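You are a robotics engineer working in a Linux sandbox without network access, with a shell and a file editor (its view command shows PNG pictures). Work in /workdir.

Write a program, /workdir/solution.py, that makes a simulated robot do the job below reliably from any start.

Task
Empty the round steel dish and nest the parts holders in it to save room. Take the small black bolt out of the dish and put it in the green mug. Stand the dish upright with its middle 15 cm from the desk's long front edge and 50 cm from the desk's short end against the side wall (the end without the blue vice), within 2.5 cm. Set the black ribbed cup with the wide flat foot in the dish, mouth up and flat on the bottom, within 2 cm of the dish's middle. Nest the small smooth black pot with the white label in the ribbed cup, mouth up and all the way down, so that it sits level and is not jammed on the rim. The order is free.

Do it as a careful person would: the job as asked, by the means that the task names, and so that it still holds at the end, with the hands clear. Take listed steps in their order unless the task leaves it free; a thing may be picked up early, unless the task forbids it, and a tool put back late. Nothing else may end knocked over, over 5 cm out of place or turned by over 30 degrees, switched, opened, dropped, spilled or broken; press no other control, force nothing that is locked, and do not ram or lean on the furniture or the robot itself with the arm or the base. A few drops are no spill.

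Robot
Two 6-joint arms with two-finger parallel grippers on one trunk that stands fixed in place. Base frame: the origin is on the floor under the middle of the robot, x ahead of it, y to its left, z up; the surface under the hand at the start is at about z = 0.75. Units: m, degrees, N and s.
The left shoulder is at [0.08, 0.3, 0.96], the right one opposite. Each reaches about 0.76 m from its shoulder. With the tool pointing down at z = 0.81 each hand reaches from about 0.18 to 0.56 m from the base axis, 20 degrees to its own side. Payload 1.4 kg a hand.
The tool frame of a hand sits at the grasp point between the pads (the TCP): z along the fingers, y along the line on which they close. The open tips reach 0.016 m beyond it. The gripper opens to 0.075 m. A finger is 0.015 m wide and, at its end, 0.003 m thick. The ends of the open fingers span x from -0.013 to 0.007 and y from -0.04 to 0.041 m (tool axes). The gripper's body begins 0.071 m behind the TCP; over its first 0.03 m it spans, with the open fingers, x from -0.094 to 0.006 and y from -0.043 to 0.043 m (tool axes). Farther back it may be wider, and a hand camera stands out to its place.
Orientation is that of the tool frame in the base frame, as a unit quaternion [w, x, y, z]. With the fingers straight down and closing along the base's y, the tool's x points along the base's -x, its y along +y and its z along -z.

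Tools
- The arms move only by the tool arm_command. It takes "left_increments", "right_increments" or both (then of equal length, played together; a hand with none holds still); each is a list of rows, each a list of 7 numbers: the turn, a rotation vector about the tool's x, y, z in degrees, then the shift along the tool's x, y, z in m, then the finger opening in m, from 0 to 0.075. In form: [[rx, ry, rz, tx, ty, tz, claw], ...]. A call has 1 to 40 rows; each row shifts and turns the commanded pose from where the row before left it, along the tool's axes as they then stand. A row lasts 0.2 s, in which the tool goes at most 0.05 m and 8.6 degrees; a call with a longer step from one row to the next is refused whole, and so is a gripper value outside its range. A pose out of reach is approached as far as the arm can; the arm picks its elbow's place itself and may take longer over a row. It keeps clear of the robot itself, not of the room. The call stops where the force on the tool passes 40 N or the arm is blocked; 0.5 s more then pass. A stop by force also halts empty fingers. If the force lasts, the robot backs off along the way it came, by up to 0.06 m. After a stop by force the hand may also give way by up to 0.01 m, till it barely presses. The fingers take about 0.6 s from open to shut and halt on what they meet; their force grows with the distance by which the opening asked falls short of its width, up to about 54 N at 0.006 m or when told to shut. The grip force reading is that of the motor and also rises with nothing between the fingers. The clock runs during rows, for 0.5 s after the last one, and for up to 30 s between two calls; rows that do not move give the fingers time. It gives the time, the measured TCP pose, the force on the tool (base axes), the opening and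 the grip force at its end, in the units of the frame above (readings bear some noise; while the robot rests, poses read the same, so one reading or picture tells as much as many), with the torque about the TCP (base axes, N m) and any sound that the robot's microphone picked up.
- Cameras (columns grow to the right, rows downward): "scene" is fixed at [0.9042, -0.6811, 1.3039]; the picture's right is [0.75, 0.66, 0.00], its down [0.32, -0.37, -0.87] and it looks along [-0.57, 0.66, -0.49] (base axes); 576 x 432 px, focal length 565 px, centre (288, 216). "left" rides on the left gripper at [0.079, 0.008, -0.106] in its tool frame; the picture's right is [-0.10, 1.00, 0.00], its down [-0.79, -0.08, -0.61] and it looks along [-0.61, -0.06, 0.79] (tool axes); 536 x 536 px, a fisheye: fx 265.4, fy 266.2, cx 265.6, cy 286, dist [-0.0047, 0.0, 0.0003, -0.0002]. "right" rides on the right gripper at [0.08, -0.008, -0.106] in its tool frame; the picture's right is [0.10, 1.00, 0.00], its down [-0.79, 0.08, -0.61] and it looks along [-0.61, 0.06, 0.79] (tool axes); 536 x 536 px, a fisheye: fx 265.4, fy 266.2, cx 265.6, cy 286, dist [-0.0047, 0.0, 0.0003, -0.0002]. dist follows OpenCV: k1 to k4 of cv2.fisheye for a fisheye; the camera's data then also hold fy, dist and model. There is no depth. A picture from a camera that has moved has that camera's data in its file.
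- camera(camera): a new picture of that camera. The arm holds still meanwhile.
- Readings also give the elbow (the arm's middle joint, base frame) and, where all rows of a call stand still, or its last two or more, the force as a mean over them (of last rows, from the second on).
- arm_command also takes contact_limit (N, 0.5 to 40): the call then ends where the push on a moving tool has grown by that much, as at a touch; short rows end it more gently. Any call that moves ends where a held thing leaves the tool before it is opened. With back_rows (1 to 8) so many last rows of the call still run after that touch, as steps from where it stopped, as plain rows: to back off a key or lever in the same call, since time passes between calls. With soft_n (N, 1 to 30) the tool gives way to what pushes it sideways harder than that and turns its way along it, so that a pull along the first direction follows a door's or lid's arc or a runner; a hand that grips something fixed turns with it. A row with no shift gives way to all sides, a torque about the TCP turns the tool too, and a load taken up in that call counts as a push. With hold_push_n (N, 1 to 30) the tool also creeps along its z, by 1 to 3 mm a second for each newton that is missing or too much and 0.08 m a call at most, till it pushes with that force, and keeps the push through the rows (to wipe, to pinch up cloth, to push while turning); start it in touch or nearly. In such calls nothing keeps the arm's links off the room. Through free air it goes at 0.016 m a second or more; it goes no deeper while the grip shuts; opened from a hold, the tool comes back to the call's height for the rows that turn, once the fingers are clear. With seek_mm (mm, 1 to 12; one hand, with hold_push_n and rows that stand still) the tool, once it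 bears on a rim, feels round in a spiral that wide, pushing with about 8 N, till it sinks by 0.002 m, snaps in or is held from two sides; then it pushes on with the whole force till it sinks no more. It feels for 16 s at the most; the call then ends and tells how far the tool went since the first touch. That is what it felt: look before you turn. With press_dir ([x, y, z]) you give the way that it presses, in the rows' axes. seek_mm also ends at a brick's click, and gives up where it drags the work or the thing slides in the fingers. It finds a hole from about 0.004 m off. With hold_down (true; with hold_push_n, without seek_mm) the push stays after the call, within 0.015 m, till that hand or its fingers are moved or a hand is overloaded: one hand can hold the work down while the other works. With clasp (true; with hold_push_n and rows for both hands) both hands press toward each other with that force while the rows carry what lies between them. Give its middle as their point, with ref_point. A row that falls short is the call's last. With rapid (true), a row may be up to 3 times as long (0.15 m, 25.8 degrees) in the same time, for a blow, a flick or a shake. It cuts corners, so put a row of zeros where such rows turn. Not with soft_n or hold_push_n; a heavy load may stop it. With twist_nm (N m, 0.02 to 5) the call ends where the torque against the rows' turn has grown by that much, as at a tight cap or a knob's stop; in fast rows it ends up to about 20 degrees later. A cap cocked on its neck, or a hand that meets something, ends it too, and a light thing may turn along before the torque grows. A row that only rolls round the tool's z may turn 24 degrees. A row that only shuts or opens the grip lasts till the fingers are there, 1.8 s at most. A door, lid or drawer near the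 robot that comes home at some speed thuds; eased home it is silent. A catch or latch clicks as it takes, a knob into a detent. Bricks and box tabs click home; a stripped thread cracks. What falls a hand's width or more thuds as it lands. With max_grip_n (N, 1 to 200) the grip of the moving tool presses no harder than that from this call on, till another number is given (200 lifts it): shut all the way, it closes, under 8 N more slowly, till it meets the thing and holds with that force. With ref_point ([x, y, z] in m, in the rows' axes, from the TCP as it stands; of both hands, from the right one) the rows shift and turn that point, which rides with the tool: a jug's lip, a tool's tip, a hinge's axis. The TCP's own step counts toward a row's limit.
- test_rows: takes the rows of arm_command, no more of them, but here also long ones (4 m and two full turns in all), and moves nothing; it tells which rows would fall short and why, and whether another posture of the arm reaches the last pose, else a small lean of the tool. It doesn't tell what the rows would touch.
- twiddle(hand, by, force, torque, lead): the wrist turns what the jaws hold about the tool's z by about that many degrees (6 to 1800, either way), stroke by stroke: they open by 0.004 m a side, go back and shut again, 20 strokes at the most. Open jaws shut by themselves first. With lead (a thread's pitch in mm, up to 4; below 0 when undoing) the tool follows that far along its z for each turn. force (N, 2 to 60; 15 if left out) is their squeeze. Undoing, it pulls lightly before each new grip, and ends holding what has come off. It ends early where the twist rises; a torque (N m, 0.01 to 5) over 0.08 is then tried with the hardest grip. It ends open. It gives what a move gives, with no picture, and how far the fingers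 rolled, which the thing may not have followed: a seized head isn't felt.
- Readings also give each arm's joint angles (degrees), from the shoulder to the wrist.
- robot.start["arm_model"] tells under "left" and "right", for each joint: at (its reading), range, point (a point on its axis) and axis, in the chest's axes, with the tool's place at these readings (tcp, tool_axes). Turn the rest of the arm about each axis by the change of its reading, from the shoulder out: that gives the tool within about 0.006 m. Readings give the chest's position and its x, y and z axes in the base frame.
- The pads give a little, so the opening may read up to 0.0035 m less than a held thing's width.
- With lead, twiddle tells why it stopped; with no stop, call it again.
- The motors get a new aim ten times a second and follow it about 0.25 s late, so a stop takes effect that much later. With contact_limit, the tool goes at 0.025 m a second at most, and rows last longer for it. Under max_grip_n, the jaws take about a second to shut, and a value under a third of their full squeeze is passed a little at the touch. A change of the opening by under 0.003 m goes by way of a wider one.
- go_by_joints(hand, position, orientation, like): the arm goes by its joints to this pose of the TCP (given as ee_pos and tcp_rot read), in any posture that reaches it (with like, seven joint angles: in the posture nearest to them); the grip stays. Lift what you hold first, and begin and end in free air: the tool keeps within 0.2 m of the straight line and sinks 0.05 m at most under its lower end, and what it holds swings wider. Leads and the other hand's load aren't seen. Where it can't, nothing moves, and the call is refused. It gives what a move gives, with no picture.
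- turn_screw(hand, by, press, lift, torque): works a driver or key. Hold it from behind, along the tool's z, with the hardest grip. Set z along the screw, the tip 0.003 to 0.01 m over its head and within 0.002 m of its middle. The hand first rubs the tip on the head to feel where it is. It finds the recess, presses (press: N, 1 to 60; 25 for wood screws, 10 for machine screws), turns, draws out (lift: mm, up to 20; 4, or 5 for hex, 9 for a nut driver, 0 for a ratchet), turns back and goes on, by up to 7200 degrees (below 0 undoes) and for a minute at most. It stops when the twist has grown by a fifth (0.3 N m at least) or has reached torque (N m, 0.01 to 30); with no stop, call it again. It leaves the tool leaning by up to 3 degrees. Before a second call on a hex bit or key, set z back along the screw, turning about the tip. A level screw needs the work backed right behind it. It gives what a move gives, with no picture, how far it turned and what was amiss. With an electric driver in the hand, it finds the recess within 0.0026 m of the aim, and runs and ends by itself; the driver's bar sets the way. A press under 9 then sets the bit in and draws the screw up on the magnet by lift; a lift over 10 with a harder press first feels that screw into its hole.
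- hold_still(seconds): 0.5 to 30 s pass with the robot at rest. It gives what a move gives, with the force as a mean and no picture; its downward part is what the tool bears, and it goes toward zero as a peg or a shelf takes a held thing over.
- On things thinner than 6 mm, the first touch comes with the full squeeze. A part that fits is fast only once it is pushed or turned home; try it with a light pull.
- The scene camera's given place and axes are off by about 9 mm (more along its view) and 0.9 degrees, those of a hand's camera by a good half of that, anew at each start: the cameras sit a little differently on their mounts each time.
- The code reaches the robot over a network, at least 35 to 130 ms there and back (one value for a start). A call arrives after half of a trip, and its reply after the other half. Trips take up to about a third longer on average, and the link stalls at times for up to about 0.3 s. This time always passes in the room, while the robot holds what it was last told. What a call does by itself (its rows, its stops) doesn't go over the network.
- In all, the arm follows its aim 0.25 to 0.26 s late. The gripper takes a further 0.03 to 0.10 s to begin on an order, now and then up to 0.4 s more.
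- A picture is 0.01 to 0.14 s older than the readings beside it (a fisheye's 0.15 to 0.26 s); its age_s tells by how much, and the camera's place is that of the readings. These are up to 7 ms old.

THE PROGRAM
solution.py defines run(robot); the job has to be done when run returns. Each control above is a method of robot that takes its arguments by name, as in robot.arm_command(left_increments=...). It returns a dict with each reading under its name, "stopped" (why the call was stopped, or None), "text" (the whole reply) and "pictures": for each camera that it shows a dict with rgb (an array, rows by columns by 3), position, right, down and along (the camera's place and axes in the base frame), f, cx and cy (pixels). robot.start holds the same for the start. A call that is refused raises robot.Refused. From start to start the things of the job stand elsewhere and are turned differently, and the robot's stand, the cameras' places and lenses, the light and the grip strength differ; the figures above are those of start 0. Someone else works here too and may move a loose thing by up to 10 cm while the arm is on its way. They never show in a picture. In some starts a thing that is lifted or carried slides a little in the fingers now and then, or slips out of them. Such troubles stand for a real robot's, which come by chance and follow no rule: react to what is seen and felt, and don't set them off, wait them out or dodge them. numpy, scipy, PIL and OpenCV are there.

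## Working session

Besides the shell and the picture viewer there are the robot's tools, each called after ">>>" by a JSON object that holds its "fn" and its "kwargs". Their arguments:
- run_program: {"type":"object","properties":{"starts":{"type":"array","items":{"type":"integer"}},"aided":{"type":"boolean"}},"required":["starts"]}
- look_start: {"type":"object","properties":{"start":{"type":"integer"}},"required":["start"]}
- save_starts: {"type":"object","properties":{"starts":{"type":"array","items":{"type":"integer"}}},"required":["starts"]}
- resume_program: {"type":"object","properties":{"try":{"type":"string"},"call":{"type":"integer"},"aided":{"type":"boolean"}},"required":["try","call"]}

Start 0 reads:
time: 0.0
left_ee_pos: [0.3982, 0.298, 0.8857]
left_tcp_rot: [0.003, 0.006, 1.0, 0.002]
left_wrist_force: [0.4, -0.1, -0.8]
left_torque: [0.0, -0.02, -0.01]
left_width: 0.0748
left_finger_force: 0.1
left_joint angles: [0.5, 26.7, 0.0, 93.1, 59.9, 90.2, -0.2]
left_elbow: [0.1962, 0.2985, 1.1953]
right_ee_pos: [0.3969, -0.303, 0.8847]
right_tcp_rot: [0.0, 0.0, 1.0, -0.003]
right_wrist_force: [-0.7, -0.1, 0.4]
right_torque: [0.0, 0.04, 0.01]
right_width: 0.075
right_finger_force: 0.0
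right_joint angles: [-0.3, 26.7, 0.0, 93.3, 59.9, 90.3, -0.3]
right_elbow: [0.1972, -0.3008, 1.1954]
chest position: [0.0001, 0.0, 0.96]
chest axes: [[1.0, 0.0, 0.0], [0.0, 1.0, 0.0], [0.0, 0.0, 1.0]]
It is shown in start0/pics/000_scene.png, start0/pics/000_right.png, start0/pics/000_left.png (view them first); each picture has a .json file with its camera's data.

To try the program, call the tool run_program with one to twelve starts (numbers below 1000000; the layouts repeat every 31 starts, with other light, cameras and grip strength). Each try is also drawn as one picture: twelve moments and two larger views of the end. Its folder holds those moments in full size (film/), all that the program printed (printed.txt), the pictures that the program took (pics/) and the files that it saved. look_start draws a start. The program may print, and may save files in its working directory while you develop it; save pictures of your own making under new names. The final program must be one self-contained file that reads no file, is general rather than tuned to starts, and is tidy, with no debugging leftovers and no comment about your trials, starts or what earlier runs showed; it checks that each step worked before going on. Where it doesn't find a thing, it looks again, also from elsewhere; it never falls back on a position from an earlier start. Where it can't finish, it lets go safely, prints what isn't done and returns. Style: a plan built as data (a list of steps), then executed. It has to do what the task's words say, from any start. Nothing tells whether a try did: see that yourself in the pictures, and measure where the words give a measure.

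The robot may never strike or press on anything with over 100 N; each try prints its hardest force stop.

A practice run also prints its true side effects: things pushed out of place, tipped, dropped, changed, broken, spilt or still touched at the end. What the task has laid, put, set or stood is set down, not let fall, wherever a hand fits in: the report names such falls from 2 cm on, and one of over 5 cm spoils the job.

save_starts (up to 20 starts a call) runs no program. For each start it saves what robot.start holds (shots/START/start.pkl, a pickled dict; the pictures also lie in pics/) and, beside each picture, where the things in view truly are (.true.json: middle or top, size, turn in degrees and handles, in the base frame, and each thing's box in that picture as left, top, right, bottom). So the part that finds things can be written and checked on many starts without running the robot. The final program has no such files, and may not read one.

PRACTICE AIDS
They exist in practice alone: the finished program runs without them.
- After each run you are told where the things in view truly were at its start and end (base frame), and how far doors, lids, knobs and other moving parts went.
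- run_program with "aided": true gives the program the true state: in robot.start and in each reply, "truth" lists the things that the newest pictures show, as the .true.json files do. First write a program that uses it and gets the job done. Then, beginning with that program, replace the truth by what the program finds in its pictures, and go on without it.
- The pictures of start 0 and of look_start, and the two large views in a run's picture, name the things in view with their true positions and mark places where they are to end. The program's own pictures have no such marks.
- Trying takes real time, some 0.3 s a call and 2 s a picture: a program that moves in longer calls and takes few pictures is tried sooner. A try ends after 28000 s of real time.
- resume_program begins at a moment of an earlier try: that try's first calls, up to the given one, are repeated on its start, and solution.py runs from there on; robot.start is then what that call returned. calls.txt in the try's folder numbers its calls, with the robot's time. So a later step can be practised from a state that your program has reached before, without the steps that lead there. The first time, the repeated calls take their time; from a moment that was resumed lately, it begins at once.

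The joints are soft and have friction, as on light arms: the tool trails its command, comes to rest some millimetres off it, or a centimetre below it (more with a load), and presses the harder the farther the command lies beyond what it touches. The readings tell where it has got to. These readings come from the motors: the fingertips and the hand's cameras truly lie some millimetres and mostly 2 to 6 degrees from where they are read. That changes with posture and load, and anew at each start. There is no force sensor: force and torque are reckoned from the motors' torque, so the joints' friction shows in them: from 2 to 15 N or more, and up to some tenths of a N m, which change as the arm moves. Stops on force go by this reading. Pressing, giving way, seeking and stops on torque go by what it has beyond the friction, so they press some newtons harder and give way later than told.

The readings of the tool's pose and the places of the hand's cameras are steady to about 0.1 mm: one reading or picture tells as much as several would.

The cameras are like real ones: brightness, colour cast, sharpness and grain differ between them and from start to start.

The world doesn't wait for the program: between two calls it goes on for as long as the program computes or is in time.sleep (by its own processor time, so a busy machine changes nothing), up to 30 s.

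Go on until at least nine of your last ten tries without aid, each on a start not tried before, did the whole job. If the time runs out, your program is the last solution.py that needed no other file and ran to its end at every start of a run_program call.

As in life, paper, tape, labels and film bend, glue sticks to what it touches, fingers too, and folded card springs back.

```bash
cd /workdir; ls -laR . | head -50; cat start0/pics/*.json; nproc; python3 -c "import numpy, scipy, cv2, PIL; print(numpy.__version__, scipy.__version__, cv2.__version__, PIL.__version__)"; pip list 2>/dev/null
```

```text
.:
total 16
drwxr-xr-x  4 agent agent 4096 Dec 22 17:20 .
drwxr-xr-x 22 root  root  4096 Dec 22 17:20 ..
drwxr-xr-x  2 agent agent 4096 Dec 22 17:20 pics
drwxr-xr-x  3 agent agent 4096 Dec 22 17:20 start0

./pics:
total 8
drwxr-xr-x 2 agent agent 4096 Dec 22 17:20 .
drwxr-xr-x 4 agent agent 4096 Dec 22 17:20 ..

./start0:
total 12
drwxr-xr-x 3 agent agent 4096 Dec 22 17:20 .
drwxr-xr-x 4 agent agent 4096 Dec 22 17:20 ..
drwxr-xr-x 2 agent agent 4096 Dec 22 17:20 pics

./start0/pics:
total 1056
drwxr-xr-x 2 agent agent   4096 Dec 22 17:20 .
drwxr-xr-x 3 agent agent   4096 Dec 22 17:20 ..
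-rw-r--r-- 1 agent agent    271 Jan  1  1970 000_left.json
-rw-r--r-- 1 agent agent 343561 Jan  1  1970 000_left.png
-rw-r--r-- 1 agent agent    273 Jan  1  1970 000_right.json
-rw-r--r-- 1 agent agent 364795 Jan  1  1970 000_right.png
-rw-r--r-- 1 agent agent    196 Jan  1  1970 000_scene.json
-rw-r--r-- 1 agent agent 347600 Jan  1  1970 000_scene.png
{"position": [0.3186, 0.307, 0.992], "right": [0.1104, 0.9938, 0.0043], "down": [0.7826, -0.0895, 0.6161], "along": [0.6127, -0.0646, -0.7876], "f": 265.4, "cx": 265.6, "cy": 286.0, "fy": 266.2, "dist": [-0.0047, 0.0, 0.0003, -0.0002], "model": "fisheye", "age_s": 0.223}{"position": [0.3166, -0.3103, 0.9909], "right": [-0.0962, 0.9954, -0.0053], "down": [0.7871, 0.0793, 0.6118], "along": [0.6093, 0.0546, -0.791], "f": 265.4, "cx": 265.6, "cy": 286.0, "fy": 266.2, "dist": [-0.0047, 0.0, 0.0003, -0.0002], "model": "fisheye", "age_s": 0.197}{"position": [0.9042, -0.6811, 1.3039], "right": [0.7546, 0.6561, 0.0], "down": [0.3208, -0.369, -0.8723], "along": [-0.5723, 0.6583, -0.489], "f": 564.7, "cx": 288.0, "cy": 216.0, "age_s": 0.079}2
2.3.5 1.16.1 4.12.0 12.3.0
```

View /workdir/start0/pics/000_scene.png

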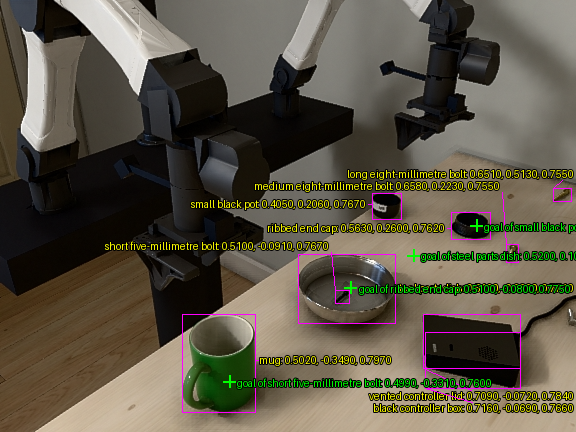

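View /workdir/start0/pics/000_right.png

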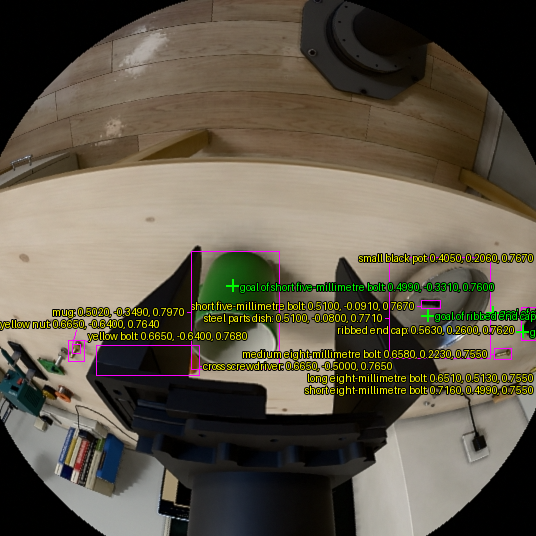

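View /workdir/start0/pics/000_left.png

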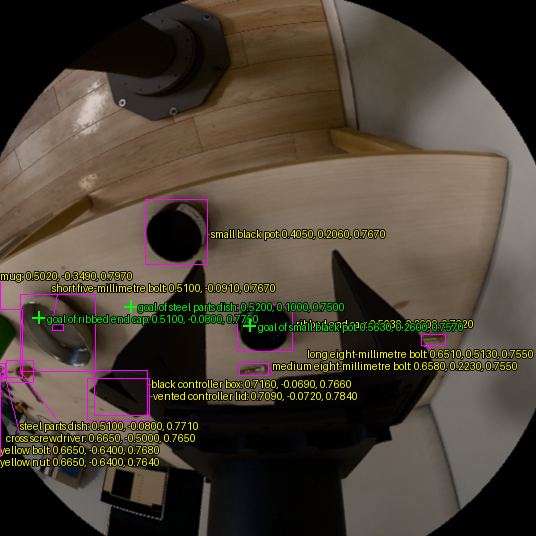

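>>> {"fn": "save_starts", "kwargs": {"starts": [0,1,2,3,4,5,6,7,8,9,10,11,12,13,14,15,16,17,18,19]}}

```text
shots/0: start.pkl, pics/000_scene.true.json, pics/000_right.true.json, pics/000_left.true.json
shots/1: start.pkl, pics/000_scene.true.json, pics/000_right.true.json, pics/000_left.true.json
shots/2: start.pkl, pics/000_scene.true.json, pics/000_right.true.json, pics/000_left.true.json
shots/3: start.pkl, pics/000_scene.true.json, pics/000_right.true.json, pics/000_left.true.json
shots/4: start.pkl, pics/000_scene.true.json, pics/000_right.true.json, pics/000_left.true.json
shots/5: start.pkl, pics/000_scene.true.json, pics/000_right.true.json, pics/000_left.true.json
shots/6: start.pkl, pics/000_scene.true.json, pics/000_right.true.json, pics/000_left.true.json
shots/7: start.pkl, pics/000_scene.true.json, pics/000_right.true.json, pics/000_left.true.json
shots/8: start.pkl, pics/000_scene.true.json, pics/000_right.true.json, pics/000_left.true.json
shots/9: start.pkl, pics/000_scene.true.json, pics/000_right.true.json, pics/000_left.true.json
shots/10: start.pkl, pics/000_scene.true.json, pics/000_right.true.json, pics/000_left.true.json
shots/11: start.pkl, pics/000_scene.true.json, pics/000_right.true.json, pics/000_left.true.json
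shots/12: start.pkl, pics/000_scene.true.json, pics/000_right.true.json, pics/000_left.true.json
shots/13: start.pkl, pics/000_scene.true.json, pics/000_right.true.json, pics/000_left.true.json
shots/14: start.pkl, pics/000_scene.true.json, pics/000_right.true.json, pics/000_left.true.json
shots/15: start.pkl, pics/000_scene.true.json, pics/000_right.true.json, pics/000_left.true.json
shots/16: start.pkl, pics/000_scene.true.json, pics/000_right.true.json, pics/000_left.true.json
shots/17: start.pkl, pics/000_scene.true.json, pics/000_right.true.json, pics/000_left.true.json
shots/18: start.pkl, pics/000_scene.true.json, pics/000_right.true.json, pics/000_left.true.json
shots/19: start.pkl, pics/000_scene.true.json, pics/000_right.true.json, pics/000_left.true.json
```

```bash
cd /workdir; ls -R shots/0; cat shots/0/pics/000_scene.true.json; echo; cat shots/0/pics/000_right.true.json; echo;  python3 -c "
import pickle
d=pickle.load(open('shots/0/start.pkl','rb'))
for k,v in d.items():
    if k=='pictures':
        for c,p in v.items(): print(c,{a:(b if a!='rgb' else b.shape) for a,b in p.items()})
    else: print(k,':',v)
"
```

```text
shots/0:
pics
start.pkl

shots/0/pics:
000_left.json
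000_left.png
000_left.true.json
000_right.json
000_right.png
000_right.true.json
000_scene.json
000_scene.png
000_scene.true.json
{"time_s": 0.0, "things": [{"name": "short five-millimetre bolt", "centre": [0.51, -0.091, 0.767], "size": [0.028, 0.009, 0.008], "yaw": -90.0, "tilt": 3, "foot_top_z": [0.762, 0.772], "box": [335, 290, 349, 303]}, {"name": "mug", "centre": [0.502, -0.349, 0.797], "size": [0.116, 0.078, 0.095], "yaw": -79.0, "tilt": 0, "foot_top_z": [0.75, 0.845], "handles": [[0.512, -0.401, 0.805]], "box": [182, 314, 255, 412]}, {"name": "steel parts dish", "centre": [0.51, -0.08, 0.771], "size": [0.15, 0.146, 0.042], "yaw": -90.0, "tilt": 0, "foot_top_z": [0.75, 0.792], "box": [298, 254, 395, 323]}, {"name": "desk front strip", "top": [0.495, -0.55, 0.75], "size": [2.2, 0.24], "yaw": -90.0}, {"name": "ribbed end cap", "centre": [0.563, 0.26, 0.762], "size": [0.071, 0.071, 0.024], "yaw": 111.0, "tilt": 0, "foot_top_z": [0.75, 0.774], "box": [451, 212, 490, 239]}, {"name": "small black pot", "centre": [0.405, 0.206, 0.767], "size": [0.057, 0.055, 0.035], "yaw": -80.0, "tilt": 0, "foot_top_z": [0.75, 0.785], "box": [372, 193, 401, 219]}, {"name": "medium eight-millimetre bolt", "centre": [0.658, 0.223, 0.755], "size": [0.045, 0.015, 0.013], "yaw": -80.0, "tilt": 4, "foot_top_z": [0.748, 0.763], "box": [506, 244, 518, 262]}, {"name": "cross screwdriver", "centre": [0.665, -0.5, 0.765], "size": [0.204, 0.034, 0.031], "yaw": -82.0, "tilt": 0, "foot_top_z": [0.75, 0.781], "handles": [[0.657, -0.444, 0.765]]}, {"name": "long eight-millimetre bolt", "centre": [0.651, 0.513, 0.755], "size": [0.055, 0.015, 0.013], "yaw": -100.0, "tilt": 3, "foot_top_z": [0.747, 0.763], "box": [553, 188, 571, 201]}, {"name": "short eight-millimetre bolt", "centre": [0.716, 0.499, 0.755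], "size": [0.035, 0.015, 0.013], "yaw": -60.0, "tilt": 5, "foot_top_z": [0.748, 0.763]}, {"name": "vented controller lid", "centre": [0.709, -0.072, 0.784], "size": [0.084, 0.122, 0.004], "yaw": -61.0, "tilt": 0, "foot_top_z": [0.782, 0.786], "box": [423, 314, 520, 368]}, {"name": "black controller box", "centre": [0.716, -0.069, 0.766], "size": [0.08, 0.118, 0.032], "yaw": -69.0, "tilt": 0, "foot_top_z": [0.75, 0.782], "box": [425, 332, 520, 388]}, {"name": "yellow bolt", "centre": [0.665, -0.64, 0.768], "size": [0.015, 0.013, 0.035], "yaw": -78.0, "tilt": 0, "foot_top_z": [0.75, 0.785]}, {"name": "yellow nut", "centre": [0.665, -0.64, 0.764], "size": [0.015, 0.013, 0.006], "yaw": -78.0, "tilt": 0, "foot_top_z": [0.76, 0.767]}]}
{"time_s": 0.0, "things": [{"name": "short five-millimetre bolt", "centre": [0.51, -0.091, 0.767], "size": [0.028, 0.009, 0.008], "yaw": -90.0, "tilt": 3, "foot_top_z": [0.762, 0.772], "box": [421, 300, 440, 308]}, {"name": "mug", "centre": [0.502, -0.349, 0.797], "size": [0.116, 0.078, 0.095], "yaw": -79.0, "tilt": 0, "foot_top_z": [0.75, 0.845], "handles": [[0.512, -0.401, 0.805]], "box": [191, 251, 279, 369]}, {"name": "steel parts dish", "centre": [0.51, -0.08, 0.771], "size": [0.15, 0.146, 0.042], "yaw": -90.0, "tilt": 0, "foot_top_z": [0.75, 0.792], "box": [389, 257, 490, 358]}, {"name": "desk front strip", "top": [0.495, -0.55, 0.75], "size": [2.2, 0.24], "yaw": -90.0}, {"name": "ribbed end cap", "centre": [0.563, 0.26, 0.762], "size": [0.071, 0.071, 0.024], "yaw": 111.0, "tilt": 0, "foot_top_z": [0.75, 0.774], "box": [521, 307, 548, 340]}, {"name": "small black pot", "centre": [0.405, 0.206, 0.767], "size": [0.057, 0.055, 0.035], "yaw": -80.0, "tilt": 0, "foot_top_z": [0.75, 0.785], "box": [552, 241, 565, 279]}, {"name": "medium eight-millimetre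 bolt", "centre": [0.658, 0.223, 0.755], "size": [0.045, 0.015, 0.013], "yaw": -80.0, "tilt": 4, "foot_top_z": [0.748, 0.763], "box": [494, 348, 511, 359]}, {"name": "cross screwdriver", "centre": [0.665, -0.5, 0.765], "size": [0.204, 0.034, 0.031], "yaw": -82.0, "tilt": 0, "foot_top_z": [0.75, 0.781], "handles": [[0.657, -0.444, 0.765]], "box": [96, 345, 199, 375]}, {"name": "long eight-millimetre bolt", "centre": [0.651, 0.513, 0.755], "size": [0.055, 0.015, 0.013], "yaw": -100.0, "tilt": 3, "foot_top_z": [0.747, 0.763], "box": [550, 338, 560, 348]}, {"name": "short eight-millimetre bolt", "centre": [0.716, 0.499, 0.755], "size": [0.035, 0.015, 0.013], "yaw": -60.0, "tilt": 5, "foot_top_z": [0.748, 0.763], "box": [536, 353, 546, 362]}, {"name": "vented controller lid", "centre": [0.709, -0.072, 0.784], "size": [0.084, 0.122, 0.004], "yaw": -61.0, "tilt": 0, "foot_top_z": [0.782, 0.786]}, {"name": "black controller box", "centre": [0.716, -0.069, 0.766], "size": [0.08, 0.118, 0.032], "yaw": -69.0, "tilt": 0, "foot_top_z": [0.75, 0.782]}, {"name": "yellow bolt", "centre": [0.665, -0.64, 0.768], "size": [0.015, 0.013, 0.035], "yaw": -78.0, "tilt": 0, "foot_top_z": [0.75, 0.785], "box": [68, 340, 84, 361]}, {"name": "yellow nut", "centre": [0.665, -0.64, 0.764], "size": [0.015, 0.013, 0.006], "yaw": -78.0, "tilt": 0, "foot_top_z": [0.76, 0.767], "box": [72, 344, 80, 353]}]}
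stopped : None
text : time: 0.0
left_ee_pos: [0.3982, 0.298, 0.8857]
left_tcp_rot: [0.003, 0.006, 1.0, 0.002]
left_wrist_force: [0.4, -0.1, -0.8]
left_torque: [0.0, -0.02, -0.01]
left_width: 0.0748
left_finger_force: 0.1
left_joint angles: [0.5, 26.7, 0.0, 93.1, 59.9, 90.2, -0.2]
left_elbow: [0.1962, 0.2985, 1.1953]
right_ee_pos: [0.3969, -0.303, 0.8847]
right_tcp_rot: [0.0, 0.0, 1.0, -0.003]
right_wrist_force: [-0.7, -0.1, 0.4]
right_torque: [0.0, 0.04, 0.01]
right_width: 0.075
right_finger_force: 0.0
right_joint angles: [-0.3, 26.7, 0.0, 93.3, 59.9, 90.3, -0.3]
right_elbow: [0.1972, -0.3008, 1.1954]
chest position: [0.0001, 0.0, 0.96]
chest axes: [[1.0, 0.0, 0.0], [0.0, 1.0, 0.0], [0.0, 0.0, 1.0]]
time : 0.0
left_ee_pos : [0.3982, 0.298, 0.8857]
left_tcp_rot : [0.003, 0.006, 1.0, 0.002]
left_wrist_force : [0.4, -0.1, -0.8]
left_torque : [0.0, -0.02, -0.01]
left_width : 0.0748
left_finger_force : 0.1
left_joint angles : [0.5, 26.7, 0.0, 93.1, 59.9, 90.2, -0.2]
left_elbow : [0.1962, 0.2985, 1.1953]
right_ee_pos : [0.3969, -0.303, 0.8847]
right_tcp_rot : [0.0, 0.0, 1.0, -0.003]
right_wrist_force : [-0.7, -0.1, 0.4]
right_torque : [0.0, 0.04, 0.01]
right_width : 0.075
right_finger_force : 0.0
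right_joint angles : [-0.3, 26.7, 0.0, 93.3, 59.9, 90.3, -0.3]
right_elbow : [0.1972, -0.3008, 1.1954]
chest position : [0.0001, 0.0, 0.96]
chest axes : [[1.0, 0.0, 0.0], [0.0, 1.0, 0.0], [0.0, 0.0, 1.0]]
scene {'position': array([ 0.9042, -0.6811,  1.3039]), 'right': array([0.7546, 0.6561, 0.    ]), 'down': array([ 0.3208, -0.369 , -0.8723]), 'along': array([-0.5723,  0.6583, -0.489 ]), 'f': 564.7, 'cx': 288.0, 'cy': 216.0, 'age_s': 0.079, 'rgb': (432, 576, 3)}
right {'position': array([ 0.3166, -0.3103,  0.9909]), 'right': array([-0.0962,  0.9954, -0.0053]), 'down': array([0.7871, 0.0793, 0.6118]), 'along': array([ 0.6093,  0.0546, -0.791 ]), 'f': 265.4, 'cx': 265.6, 'cy': 286.0, 'fy': 266.2, 'dist': array([-0.0047,  0.    ,  0.0003, -0.0002]), 'model': 'fisheye', 'age_s': 0.197, 'rgb': (536, 536, 3)}
left {'position': array([0.3186, 0.307 , 0.992 ]), 'right': array([0.1104, 0.9938, 0.0043]), 'down': array([ 0.7826, -0.0895,  0.6161]), 'along': array([ 0.6127, -0.0646, -0.7876]), 'f': 265.4, 'cx': 265.6, 'cy': 286.0, 'fy': 266.2, 'dist': array([-0.0047,  0.    ,  0.0003, -0.0002]), 'model': 'fisheye', 'age_s': 0.223, 'rgb': (536, 536, 3)}
arm_model : {'left': {'at': [0.48, 26.68, 0.0, 93.11, 59.91, 90.2, -0.24], 'range': [[-148.0, 173.0], [-88.0, 118.0], [0.0, 0.0], [2.0, 175.0], [-88.0, 88.0], [2.0, 178.0], [-118.0, 118.0]], 'point': [[0.06, 0.3, -0.0409], [0.08, 0.2998, 0.0], [0.08, 0.2998, 0.0], [0.1985, 0.2988, 0.2359], [0.441, 0.2968, 0.1663], [0.4808, 0.2965, 0.0925], [0.4415, 0.2969, 0.057]], 'axis': [[0.0, 0.0, -1.0], [0.0083, 1.0, 0.0], [0.0, 0.0, 0.0], [0.0083, 1.0, 0.0], [0.0083, 1.0, 0.0], [1.0, -0.0083, 0.0053], [-0.0054, -0.0035, 1.0]], 'slides': [False, False, False, False, False, False, False], 'tcp': [0.3982, 0.2979, -0.0743], 'tool_axes': [[-0.9999, 0.0125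, -0.0053], [0.0125, 0.9999, 0.0036], [0.0054, 0.0035, -1.0]]}, 'right': {'at': [-0.3, 26.74, 0.0, 93.34, 59.9, 90.33, -0.25], 'range': [[-148.0, 173.0], [-88.0, 118.0], [0.0, 0.0], [2.0, 175.0], [-88.0, 88.0], [2.0, 178.0], [-118.0, 118.0]], 'point': [[0.06, -0.3, -0.0409], [0.08, -0.3001, 0.0], [0.08, -0.3001, 0.0], [0.1988, -0.3007, 0.2358], [0.4409, -0.302, 0.1649], [0.4804, -0.3022, 0.0909], [0.4409, -0.3022, 0.0556]], 'axis': [[0.0, 0.0, 1.0], [0.0052, 1.0, 0.0], [0.0, 0.0, 0.0], [0.0052, 1.0, 0.0], [0.0052, 1.0, 0.0], [-1.0, 0.0052, -0.0002], [0.0002, -0.0058, -1.0]], 'slides': [False, False, False, False, False, False, False], 'tcp': [0.3969, -0.3029, -0.0754], 'tool_axes': [[-1.0, 0.0008, -0.0002], [0.0008, 1.0, -0.0058], [0.0002, -0.0058, -1.0]]}}
```

>>> {"fn": "save_starts", "kwargs": {"starts": [20,21,22,23,24,25,26,27,28,29,30,31,32,33,34,35,36,37,38,39]}}

```text
shots/20: start.pkl, pics/000_scene.true.json, pics/000_right.true.json, pics/000_left.true.json
shots/21: start.pkl, pics/000_scene.true.json, pics/000_right.true.json, pics/000_left.true.json
shots/22: start.pkl, pics/000_scene.true.json, pics/000_right.true.json, pics/000_left.true.json
shots/23: start.pkl, pics/000_scene.true.json, pics/000_right.true.json, pics/000_left.true.json
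shots/24: start.pkl, pics/000_scene.true.json, pics/000_right.true.json, pics/000_left.true.json
shots/25: start.pkl, pics/000_scene.true.json, pics/000_right.true.json, pics/000_left.true.json
shots/26: start.pkl, pics/000_scene.true.json, pics/000_right.true.json, pics/000_left.true.json
shots/27: start.pkl, pics/000_scene.true.json, pics/000_right.true.json, pics/000_left.true.json
shots/28: start.pkl, pics/000_scene.true.json, pics/000_right.true.json, pics/000_left.true.json
shots/29: start.pkl, pics/000_scene.true.json, pics/000_right.true.json, pics/000_left.true.json
shots/30: start.pkl, pics/000_scene.true.json, pics/000_right.true.json, pics/000_left.true.json
shots/31: start.pkl, pics/000_scene.true.json, pics/000_right.true.json, pics/000_left.true.json
shots/32: start.pkl, pics/000_scene.true.json, pics/000_right.true.json, pics/000_left.true.json
shots/33: start.pkl, pics/000_scene.true.json, pics/000_right.true.json, pics/000_left.true.json
shots/34: start.pkl, pics/000_scene.true.json, pics/000_right.true.json, pics/000_left.true.json
shots/35: start.pkl, pics/000_scene.true.json, pics/000_right.true.json, pics/000_left.true.json
shots/36: start.pkl, pics/000_scene.true.json, pics/000_right.true.json, pics/000_left.true.json
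shots/37: start.pkl, pics/000_scene.true.json, pics/000_right.true.json, pics/000_left.true.json
shots/38: start.pkl, pics/000_scene.true.json, pics/000_right.true.json, pics/000_left.true.json
shots/39: start.pkl, pics/000_scene.true.json, pics/000_right.true.json, pics/000_left.true.json
```

```bash
cd /workdir; mkdir -p dev; cat > dev/summ.py <<'E'
import json,pickle,glob,numpy as np
for s in range(40):
    T={}
    for c in ('scene','left','right'):
        for t in json.load(open(f'shots/{s}/pics/000_{c}.true.json'))['things']: T[t['name']]=t
    d=pickle.load(open(f'shots/{s}/start.pkl','rb'))
    o=f'{s:2d} '
    for n,a in (('short five-millimetre bolt','bolt'),('steel parts dish','dish'),('mug','mug'),('ribbed end cap','cup'),('small black pot','pot')):
        t=T.get(n)
        o+= f"{a} {t['centre'][0]:.3f},{t['centre'][1]:+.3f},{t['centre'][2]:.3f} {t['yaw']:4.0f}|" if t else f'{a} none|'
    t=T['desk front strip']; o+=f"desk {t['top']} {t['yaw']}"
    print(o)
    print('      ',d['pictures']['scene']['position'],d['pictures']['scene']['along'],d['pictures']['scene']['f'],d['left_ee_pos'],d['right_ee_pos'],d['pictures']['left']['f'],d['pictures']['right']['f'], len(T))
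E
python3 dev/summ.py
```

```text
 0 bolt 0.510,-0.091,0.767  -90|dish 0.510,-0.080,0.771  -90|mug 0.502,-0.349,0.797  -79|cup 0.563,+0.260,0.762  111|pot 0.405,+0.206,0.767  -80|desk [0.495, -0.55, 0.75] -90.0
       [ 0.9042 -0.6811  1.3039] [-0.5723  0.6583 -0.489 ] 564.7 [0.3982, 0.298, 0.8857] [0.3969, -0.303, 0.8847] 265.4 265.4 14
 1 bolt 0.510,-0.091,0.767  -90|dish 0.510,-0.080,0.771  -90|mug 0.521,-0.288,0.797 -106|cup 0.566,+0.252,0.762   51|pot 0.435,+0.286,0.767   64|desk [0.495, -0.55, 0.75] -90.0
       [ 1.2331 -0.1732  1.1261] [-0.9656  0.1609 -0.2041] 542.7 [0.3977, 0.3021, 0.8856] [0.3979, -0.3021, 0.8846] 265.4 265.4 14
 2 bolt 0.510,-0.091,0.767  -90|dish 0.510,-0.080,0.771  -90|mug 0.533,-0.375,0.797  139|cup 0.596,+0.266,0.762   -5|pot 0.452,+0.251,0.767   91|desk [0.495, -0.55, 0.75] -90.0
       [ 1.2257 -0.428   1.1335] [-0.8926  0.4028 -0.2026] 530.6 [0.3986, 0.2977, 0.8848] [0.3971, -0.3001, 0.8845] 265.4 265.4 12
 3 bolt 0.560,-0.041,0.767  -90|dish 0.560,-0.030,0.771  -90|mug 0.476,-0.192,0.797  126|cup 0.599,+0.308,0.762 -113|pot 0.476,+0.397,0.767  121|desk [0.545, -0.5, 0.75] -90.0
       [ 1.2256 -0.1718  1.1928] [-0.9188  0.2494 -0.3059] 566.6 [0.393, 0.2998, 0.8905] [0.394, -0.2994, 0.8847] 265.4 265.4 11Traceback (most recent call last):
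  File "/workdir/dev/summ.py", line 11, in <module>
    t=T['desk front strip']; o+=f"desk {t['top']} {t['yaw']}"
      ~^^^^^^^^^^^^^^^^^^^^
KeyError: 'desk front strip'
```

```bash
cd /workdir; cat > dev/summ.py <<'E'
import json,pickle,glob,numpy as np
for s in range(40):
    T={}
    for c in ('scene','left','right'):
        for t in json.load(open(f'shots/{s}/pics/000_{c}.true.json'))['things']: T[t['name']]=t
    d=pickle.load(open(f'shots/{s}/start.pkl','rb'))
    o=f'{s:2d} '
    for n,a in (('short five-millimetre bolt','bolt'),('steel parts dish','dish'),('mug','mug'),('ribbed end cap','cup'),('small black pot','pot')):
        t=T.get(n)
        o+= f"{a} {t['centre'][0]:.3f},{t['centre'][1]:+.3f},{t['centre'][2]:.3f} {t['yaw']:4.0f}|" if t else f'{a} none|'
    for k,t in T.items():
        if 'desk' in k: o+=f"{k[5:]} {t['top']} {t['yaw']}"
    print(o)
    #print('      ',d['pictures']['scene']['position'],d['pictures']['scene']['along'],d['pictures']['scene']['f'],d['left_ee_pos'],d['right_ee_pos'],d['pictures']['left']['f'],d['pictures']['right']['f'], len(T))
E
python3 dev/summ.py
cat > dev/mont.py <<'E'
import sys,pickle,numpy as np,cv2
cam=sys.argv[1]; ss=[int(a) for a in sys.argv[3:]]; cols=3
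ims=[]
for s in ss:
    d=pickle.load(open(f'shots/{s}/start.pkl','rb')); im=d['pictures'][cam]['rgb'][:,:,::-1].copy()
    cv2.putText(im,str(s),(5,25),0,0.8,(0,255,255),2); ims.append(im)
while len(ims)%cols: ims.append(ims[0]*0)
cv2.imwrite(sys.argv[2],np.vstack([np.hstack(ims[i:i+cols]) for i in range(0,len(ims),cols)]))
E
python3 dev/mont.py scene dev/m1.png 0 1 2 3 4 5 6 7 8; python3 dev/mont.py left dev/m2.png 0 1 2 3 4 5
```

```text
 0 bolt 0.510,-0.091,0.767  -90|dish 0.510,-0.080,0.771  -90|mug 0.502,-0.349,0.797  -79|cup 0.563,+0.260,0.762  111|pot 0.405,+0.206,0.767  -80|front strip [0.495, -0.55, 0.75] -90.0
 1 bolt 0.510,-0.091,0.767  -90|dish 0.510,-0.080,0.771  -90|mug 0.521,-0.288,0.797 -106|cup 0.566,+0.252,0.762   51|pot 0.435,+0.286,0.767   64|front strip [0.495, -0.55, 0.75] -90.0
 2 bolt 0.510,-0.091,0.767  -90|dish 0.510,-0.080,0.771  -90|mug 0.533,-0.375,0.797  139|cup 0.596,+0.266,0.762   -5|pot 0.452,+0.251,0.767   91|front strip [0.495, -0.55, 0.75] -90.0
 3 bolt 0.560,-0.041,0.767  -90|dish 0.560,-0.030,0.771  -90|mug 0.476,-0.192,0.797  126|cup 0.599,+0.308,0.762 -113|pot 0.476,+0.397,0.767  121|front strip [0.545, -0.5, 0.75] -90.0
 4 bolt 0.261,-0.390,0.767 -135|dish 0.269,-0.382,0.771 -135|mug 0.038,-0.511,0.797   95|cup 0.651,-0.089,0.762  102|pot 0.535,-0.028,0.767  178|
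 5 bolt 0.510,-0.141,0.767  -90|dish 0.510,-0.130,0.771  -90|mug 0.470,-0.382,0.797   67|cup 0.613,+0.328,0.762  -47|pot 0.481,+0.228,0.767  -56|front strip [0.495, -0.6, 0.75] -90.0
 6 bolt 0.460,-0.141,0.767  -90|dish 0.460,-0.130,0.771  -90|mug 0.505,-0.314,0.797  -20|cup 0.378,+0.260,0.762  174|pot 0.498,+0.237,0.767  117|front strip [0.445, -0.6, 0.75] -90.0
 7 bolt 0.510,-0.091,0.767  -90|dish 0.510,-0.080,0.771  -90|mug 0.558,-0.238,0.797  -20|cup 0.447,+0.382,0.762  117|pot 0.407,+0.252,0.767   98|front strip [0.495, -0.55, 0.75] -90.0
 8 bolt 0.460,-0.091,0.767  -90|dish 0.460,-0.080,0.771  -90|mug 0.529,-0.273,0.797 -141|cup 0.403,+0.249,0.762  113|pot 0.366,+0.350,0.767  -58|front strip [0.445, -0.55, 0.75] -90.0
 9 bolt 0.460,-0.091,0.767  -90|dish 0.460,-0.080,0.771  -90|mug 0.480,-0.323,0.797  -61|cup 0.441,+0.354,0.762  137|pot 0.354,+0.254,0.767  -93|front strip [0.445, -0.55, 0.75] -90.0
10 bolt 0.261,-0.460,0.767 -135|dish 0.269,-0.453,0.771 -135|mug 0.099,-0.530,0.797  -49|cup 0.584,-0.223,0.762  114|pot 0.486,-0.135,0.767  -71|
11 bolt 0.460,-0.091,0.767  -90|dish 0.460,-0.080,0.771  -90|mug 0.462,-0.327,0.797   -1|cup 0.509,+0.362,0.762  -89|pot 0.398,+0.278,0.767   32|front strip [0.445, -0.55, 0.75] -90.0
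12 bolt 0.510,-0.091,0.767  -90|dish 0.510,-0.080,0.771  -90|mug 0.542,-0.410,0.797 -129|cup 0.500,+0.225,0.762    6|pot 0.451,+0.322,0.767 -148|front strip [0.495, -0.55, 0.75] -90.0
13 bolt 0.510,-0.091,0.767  -90|dish 0.510,-0.080,0.771  -90|mug 0.457,-0.239,0.797  -78|cup 0.557,+0.397,0.762   68|pot 0.449,+0.271,0.767 -156|front strip [0.495, -0.55, 0.75] -90.0
14 bolt 0.510,-0.091,0.767  -90|dish 0.510,-0.080,0.771  -90|mug 0.502,-0.409,0.797  -62|cup 0.498,+0.394,0.762   46|pot 0.397,+0.266,0.767    0|front strip [0.495, -0.55, 0.75] -90.0
15 bolt 0.560,-0.141,0.767  -90|dish 0.560,-0.130,0.771  -90|mug 0.486,-0.286,0.797 -177|cup 0.570,+0.341,0.762  116|pot 0.554,+0.191,0.767  -61|front strip [0.545, -0.6, 0.75] -90.0
16 bolt 0.510,-0.091,0.767  -90|dish 0.510,-0.080,0.771  -90|mug 0.523,-0.277,0.797   33|cup 0.586,+0.383,0.762    5|pot 0.546,+0.270,0.767  146|front strip [0.495, -0.55, 0.75] -90.0
17 bolt 0.460,-0.041,0.767  -90|dish 0.460,-0.030,0.771  -90|mug 0.438,-0.275,0.797  -68|cup 0.554,+0.367,0.762   69|pot 0.421,+0.398,0.767   94|front strip [0.445, -0.5, 0.75] -90.0
18 bolt 0.560,-0.091,0.767  -90|dish 0.560,-0.080,0.771  -90|mug 0.508,-0.380,0.797  177|cup 0.565,+0.335,0.762   57|pot 0.450,+0.335,0.767   17|front strip [0.545, -0.55, 0.75] -90.0
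19 bolt 0.510,-0.091,0.767  -90|dish 0.510,-0.080,0.771  -90|mug 0.518,-0.294,0.797  177|cup 0.521,+0.356,0.762 -169|pot 0.410,+0.325,0.767   56|front strip [0.495, -0.55, 0.75] -90.0
20 bolt 0.560,-0.091,0.767  -90|dish 0.560,-0.080,0.771  -90|mug 0.582,-0.369,0.797   24|cup 0.589,+0.375,0.762  -75|pot 0.451,+0.350,0.767 -118|front strip [0.545, -0.55, 0.75] -90.0
21 bolt 0.510,-0.141,0.767  -90|dish 0.510,-0.130,0.771  -90|mug 0.486,-0.264,0.797   -6|cup 0.600,+0.338,0.762  -79|pot 0.418,+0.191,0.767  -68|front strip [0.495, -0.6, 0.75] -90.0
22 bolt 0.460,-0.141,0.767  -90|dish 0.460,-0.130,0.771  -90|mug 0.489,-0.408,0.797 -134|cup 0.520,+0.344,0.762   79|pot 0.398,+0.280,0.767   78|front strip [0.445, -0.6, 0.75] -90.0
23 bolt 0.510,-0.141,0.767  -90|dish 0.510,-0.130,0.771  -90|mug 0.504,-0.457,0.797 -168|cup 0.569,+0.266,0.762 -114|pot 0.466,+0.309,0.767  -52|front strip [0.495, -0.6, 0.75] -90.0
24 bolt 0.560,-0.091,0.767  -90|dish 0.560,-0.080,0.771  -90|mug 0.478,-0.281,0.797  111|cup 0.603,+0.321,0.762 -143|pot 0.501,+0.350,0.767  141|front strip [0.545, -0.55, 0.75] -90.0
25 bolt 0.510,-0.091,0.767  -90|dish 0.510,-0.080,0.771  -90|mug 0.536,-0.239,0.797    9|cup 0.584,+0.399,0.762   81|pot 0.443,+0.320,0.767  105|front strip [0.495, -0.55, 0.75] -90.0
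26 bolt 0.460,-0.091,0.767  -90|dish 0.460,-0.080,0.771  -90|mug 0.387,-0.261,0.797 -109|cup 0.476,+0.370,0.762  -14|pot 0.425,+0.267,0.767  160|front strip [0.445, -0.55, 0.75] -90.0
27 bolt 0.560,-0.041,0.767  -90|dish 0.560,-0.030,0.771  -90|mug 0.510,-0.272,0.797 -155|cup 0.537,+0.385,0.762 -100|pot 0.448,+0.292,0.767    4|front strip [0.545, -0.5, 0.75] -90.0
28 bolt 0.510,-0.091,0.767  -90|dish 0.510,-0.080,0.771  -90|mug 0.502,-0.346,0.797   53|cup 0.523,+0.320,0.762 -152|pot 0.546,+0.223,0.767   99|front strip [0.495, -0.55, 0.75] -90.0
29 bolt 0.460,-0.041,0.767  -90|dish 0.460,-0.030,0.771  -90|mug 0.400,-0.264,0.797  -74|cup 0.391,+0.402,0.762  -31|pot 0.414,+0.308,0.767  -81|front strip [0.445, -0.5, 0.75] -90.0
30 bolt 0.510,-0.091,0.767  -90|dish 0.510,-0.080,0.771  -90|mug 0.423,-0.256,0.797 -115|cup 0.503,+0.322,0.762 -176|pot 0.482,+0.232,0.767  124|front strip [0.495, -0.55, 0.75] -90.0
31 bolt 0.510,-0.091,0.767  -90|dish 0.510,-0.080,0.771  -90|mug 0.502,-0.349,0.797  -79|cup 0.563,+0.260,0.762  111|pot 0.405,+0.206,0.767  -80|front strip [0.495, -0.55, 0.75] -90.0
32 bolt 0.510,-0.091,0.767  -90|dish 0.510,-0.080,0.771  -90|mug 0.521,-0.288,0.797 -106|cup 0.566,+0.252,0.762   51|pot 0.435,+0.286,0.767   64|front strip [0.495, -0.55, 0.75] -90.0
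33 bolt 0.510,-0.091,0.767  -90|dish 0.510,-0.080,0.771  -90|mug 0.533,-0.375,0.797  139|cup 0.596,+0.266,0.762   -5|pot 0.452,+0.251,0.767   91|front strip [0.495, -0.55, 0.75] -90.0
34 bolt 0.560,-0.041,0.767  -90|dish 0.560,-0.030,0.771  -90|mug 0.476,-0.192,0.797  126|cup 0.599,+0.308,0.762 -113|pot 0.476,+0.397,0.767  121|front strip [0.545, -0.5, 0.75] -90.0
35 bolt 0.261,-0.390,0.767 -135|dish 0.269,-0.382,0.771 -135|mug 0.038,-0.511,0.797   95|cup 0.651,-0.089,0.762  102|pot 0.535,-0.028,0.767  178|
36 bolt 0.510,-0.141,0.767  -90|dish 0.510,-0.130,0.771  -90|mug 0.470,-0.382,0.797   67|cup 0.613,+0.328,0.762  -47|pot 0.481,+0.228,0.767  -56|front strip [0.495, -0.6, 0.75] -90.0
37 bolt 0.460,-0.141,0.767  -90|dish 0.460,-0.130,0.771  -90|mug 0.505,-0.314,0.797  -20|cup 0.378,+0.260,0.762  174|pot 0.498,+0.237,0.767  117|front strip [0.445, -0.6, 0.75] -90.0
38 bolt 0.510,-0.091,0.767  -90|dish 0.510,-0.080,0.771  -90|mug 0.558,-0.238,0.797  -20|cup 0.447,+0.382,0.762  117|pot 0.407,+0.252,0.767   98|front strip [0.495, -0.55, 0.75] -90.0
39 bolt 0.460,-0.091,0.767  -90|dish 0.460,-0.080,0.771  -90|mug 0.529,-0.273,0.797 -141|cup 0.403,+0.249,0.762  113|pot 0.366,+0.350,0.767  -58|front strip [0.445, -0.55, 0.75] -90.0
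```

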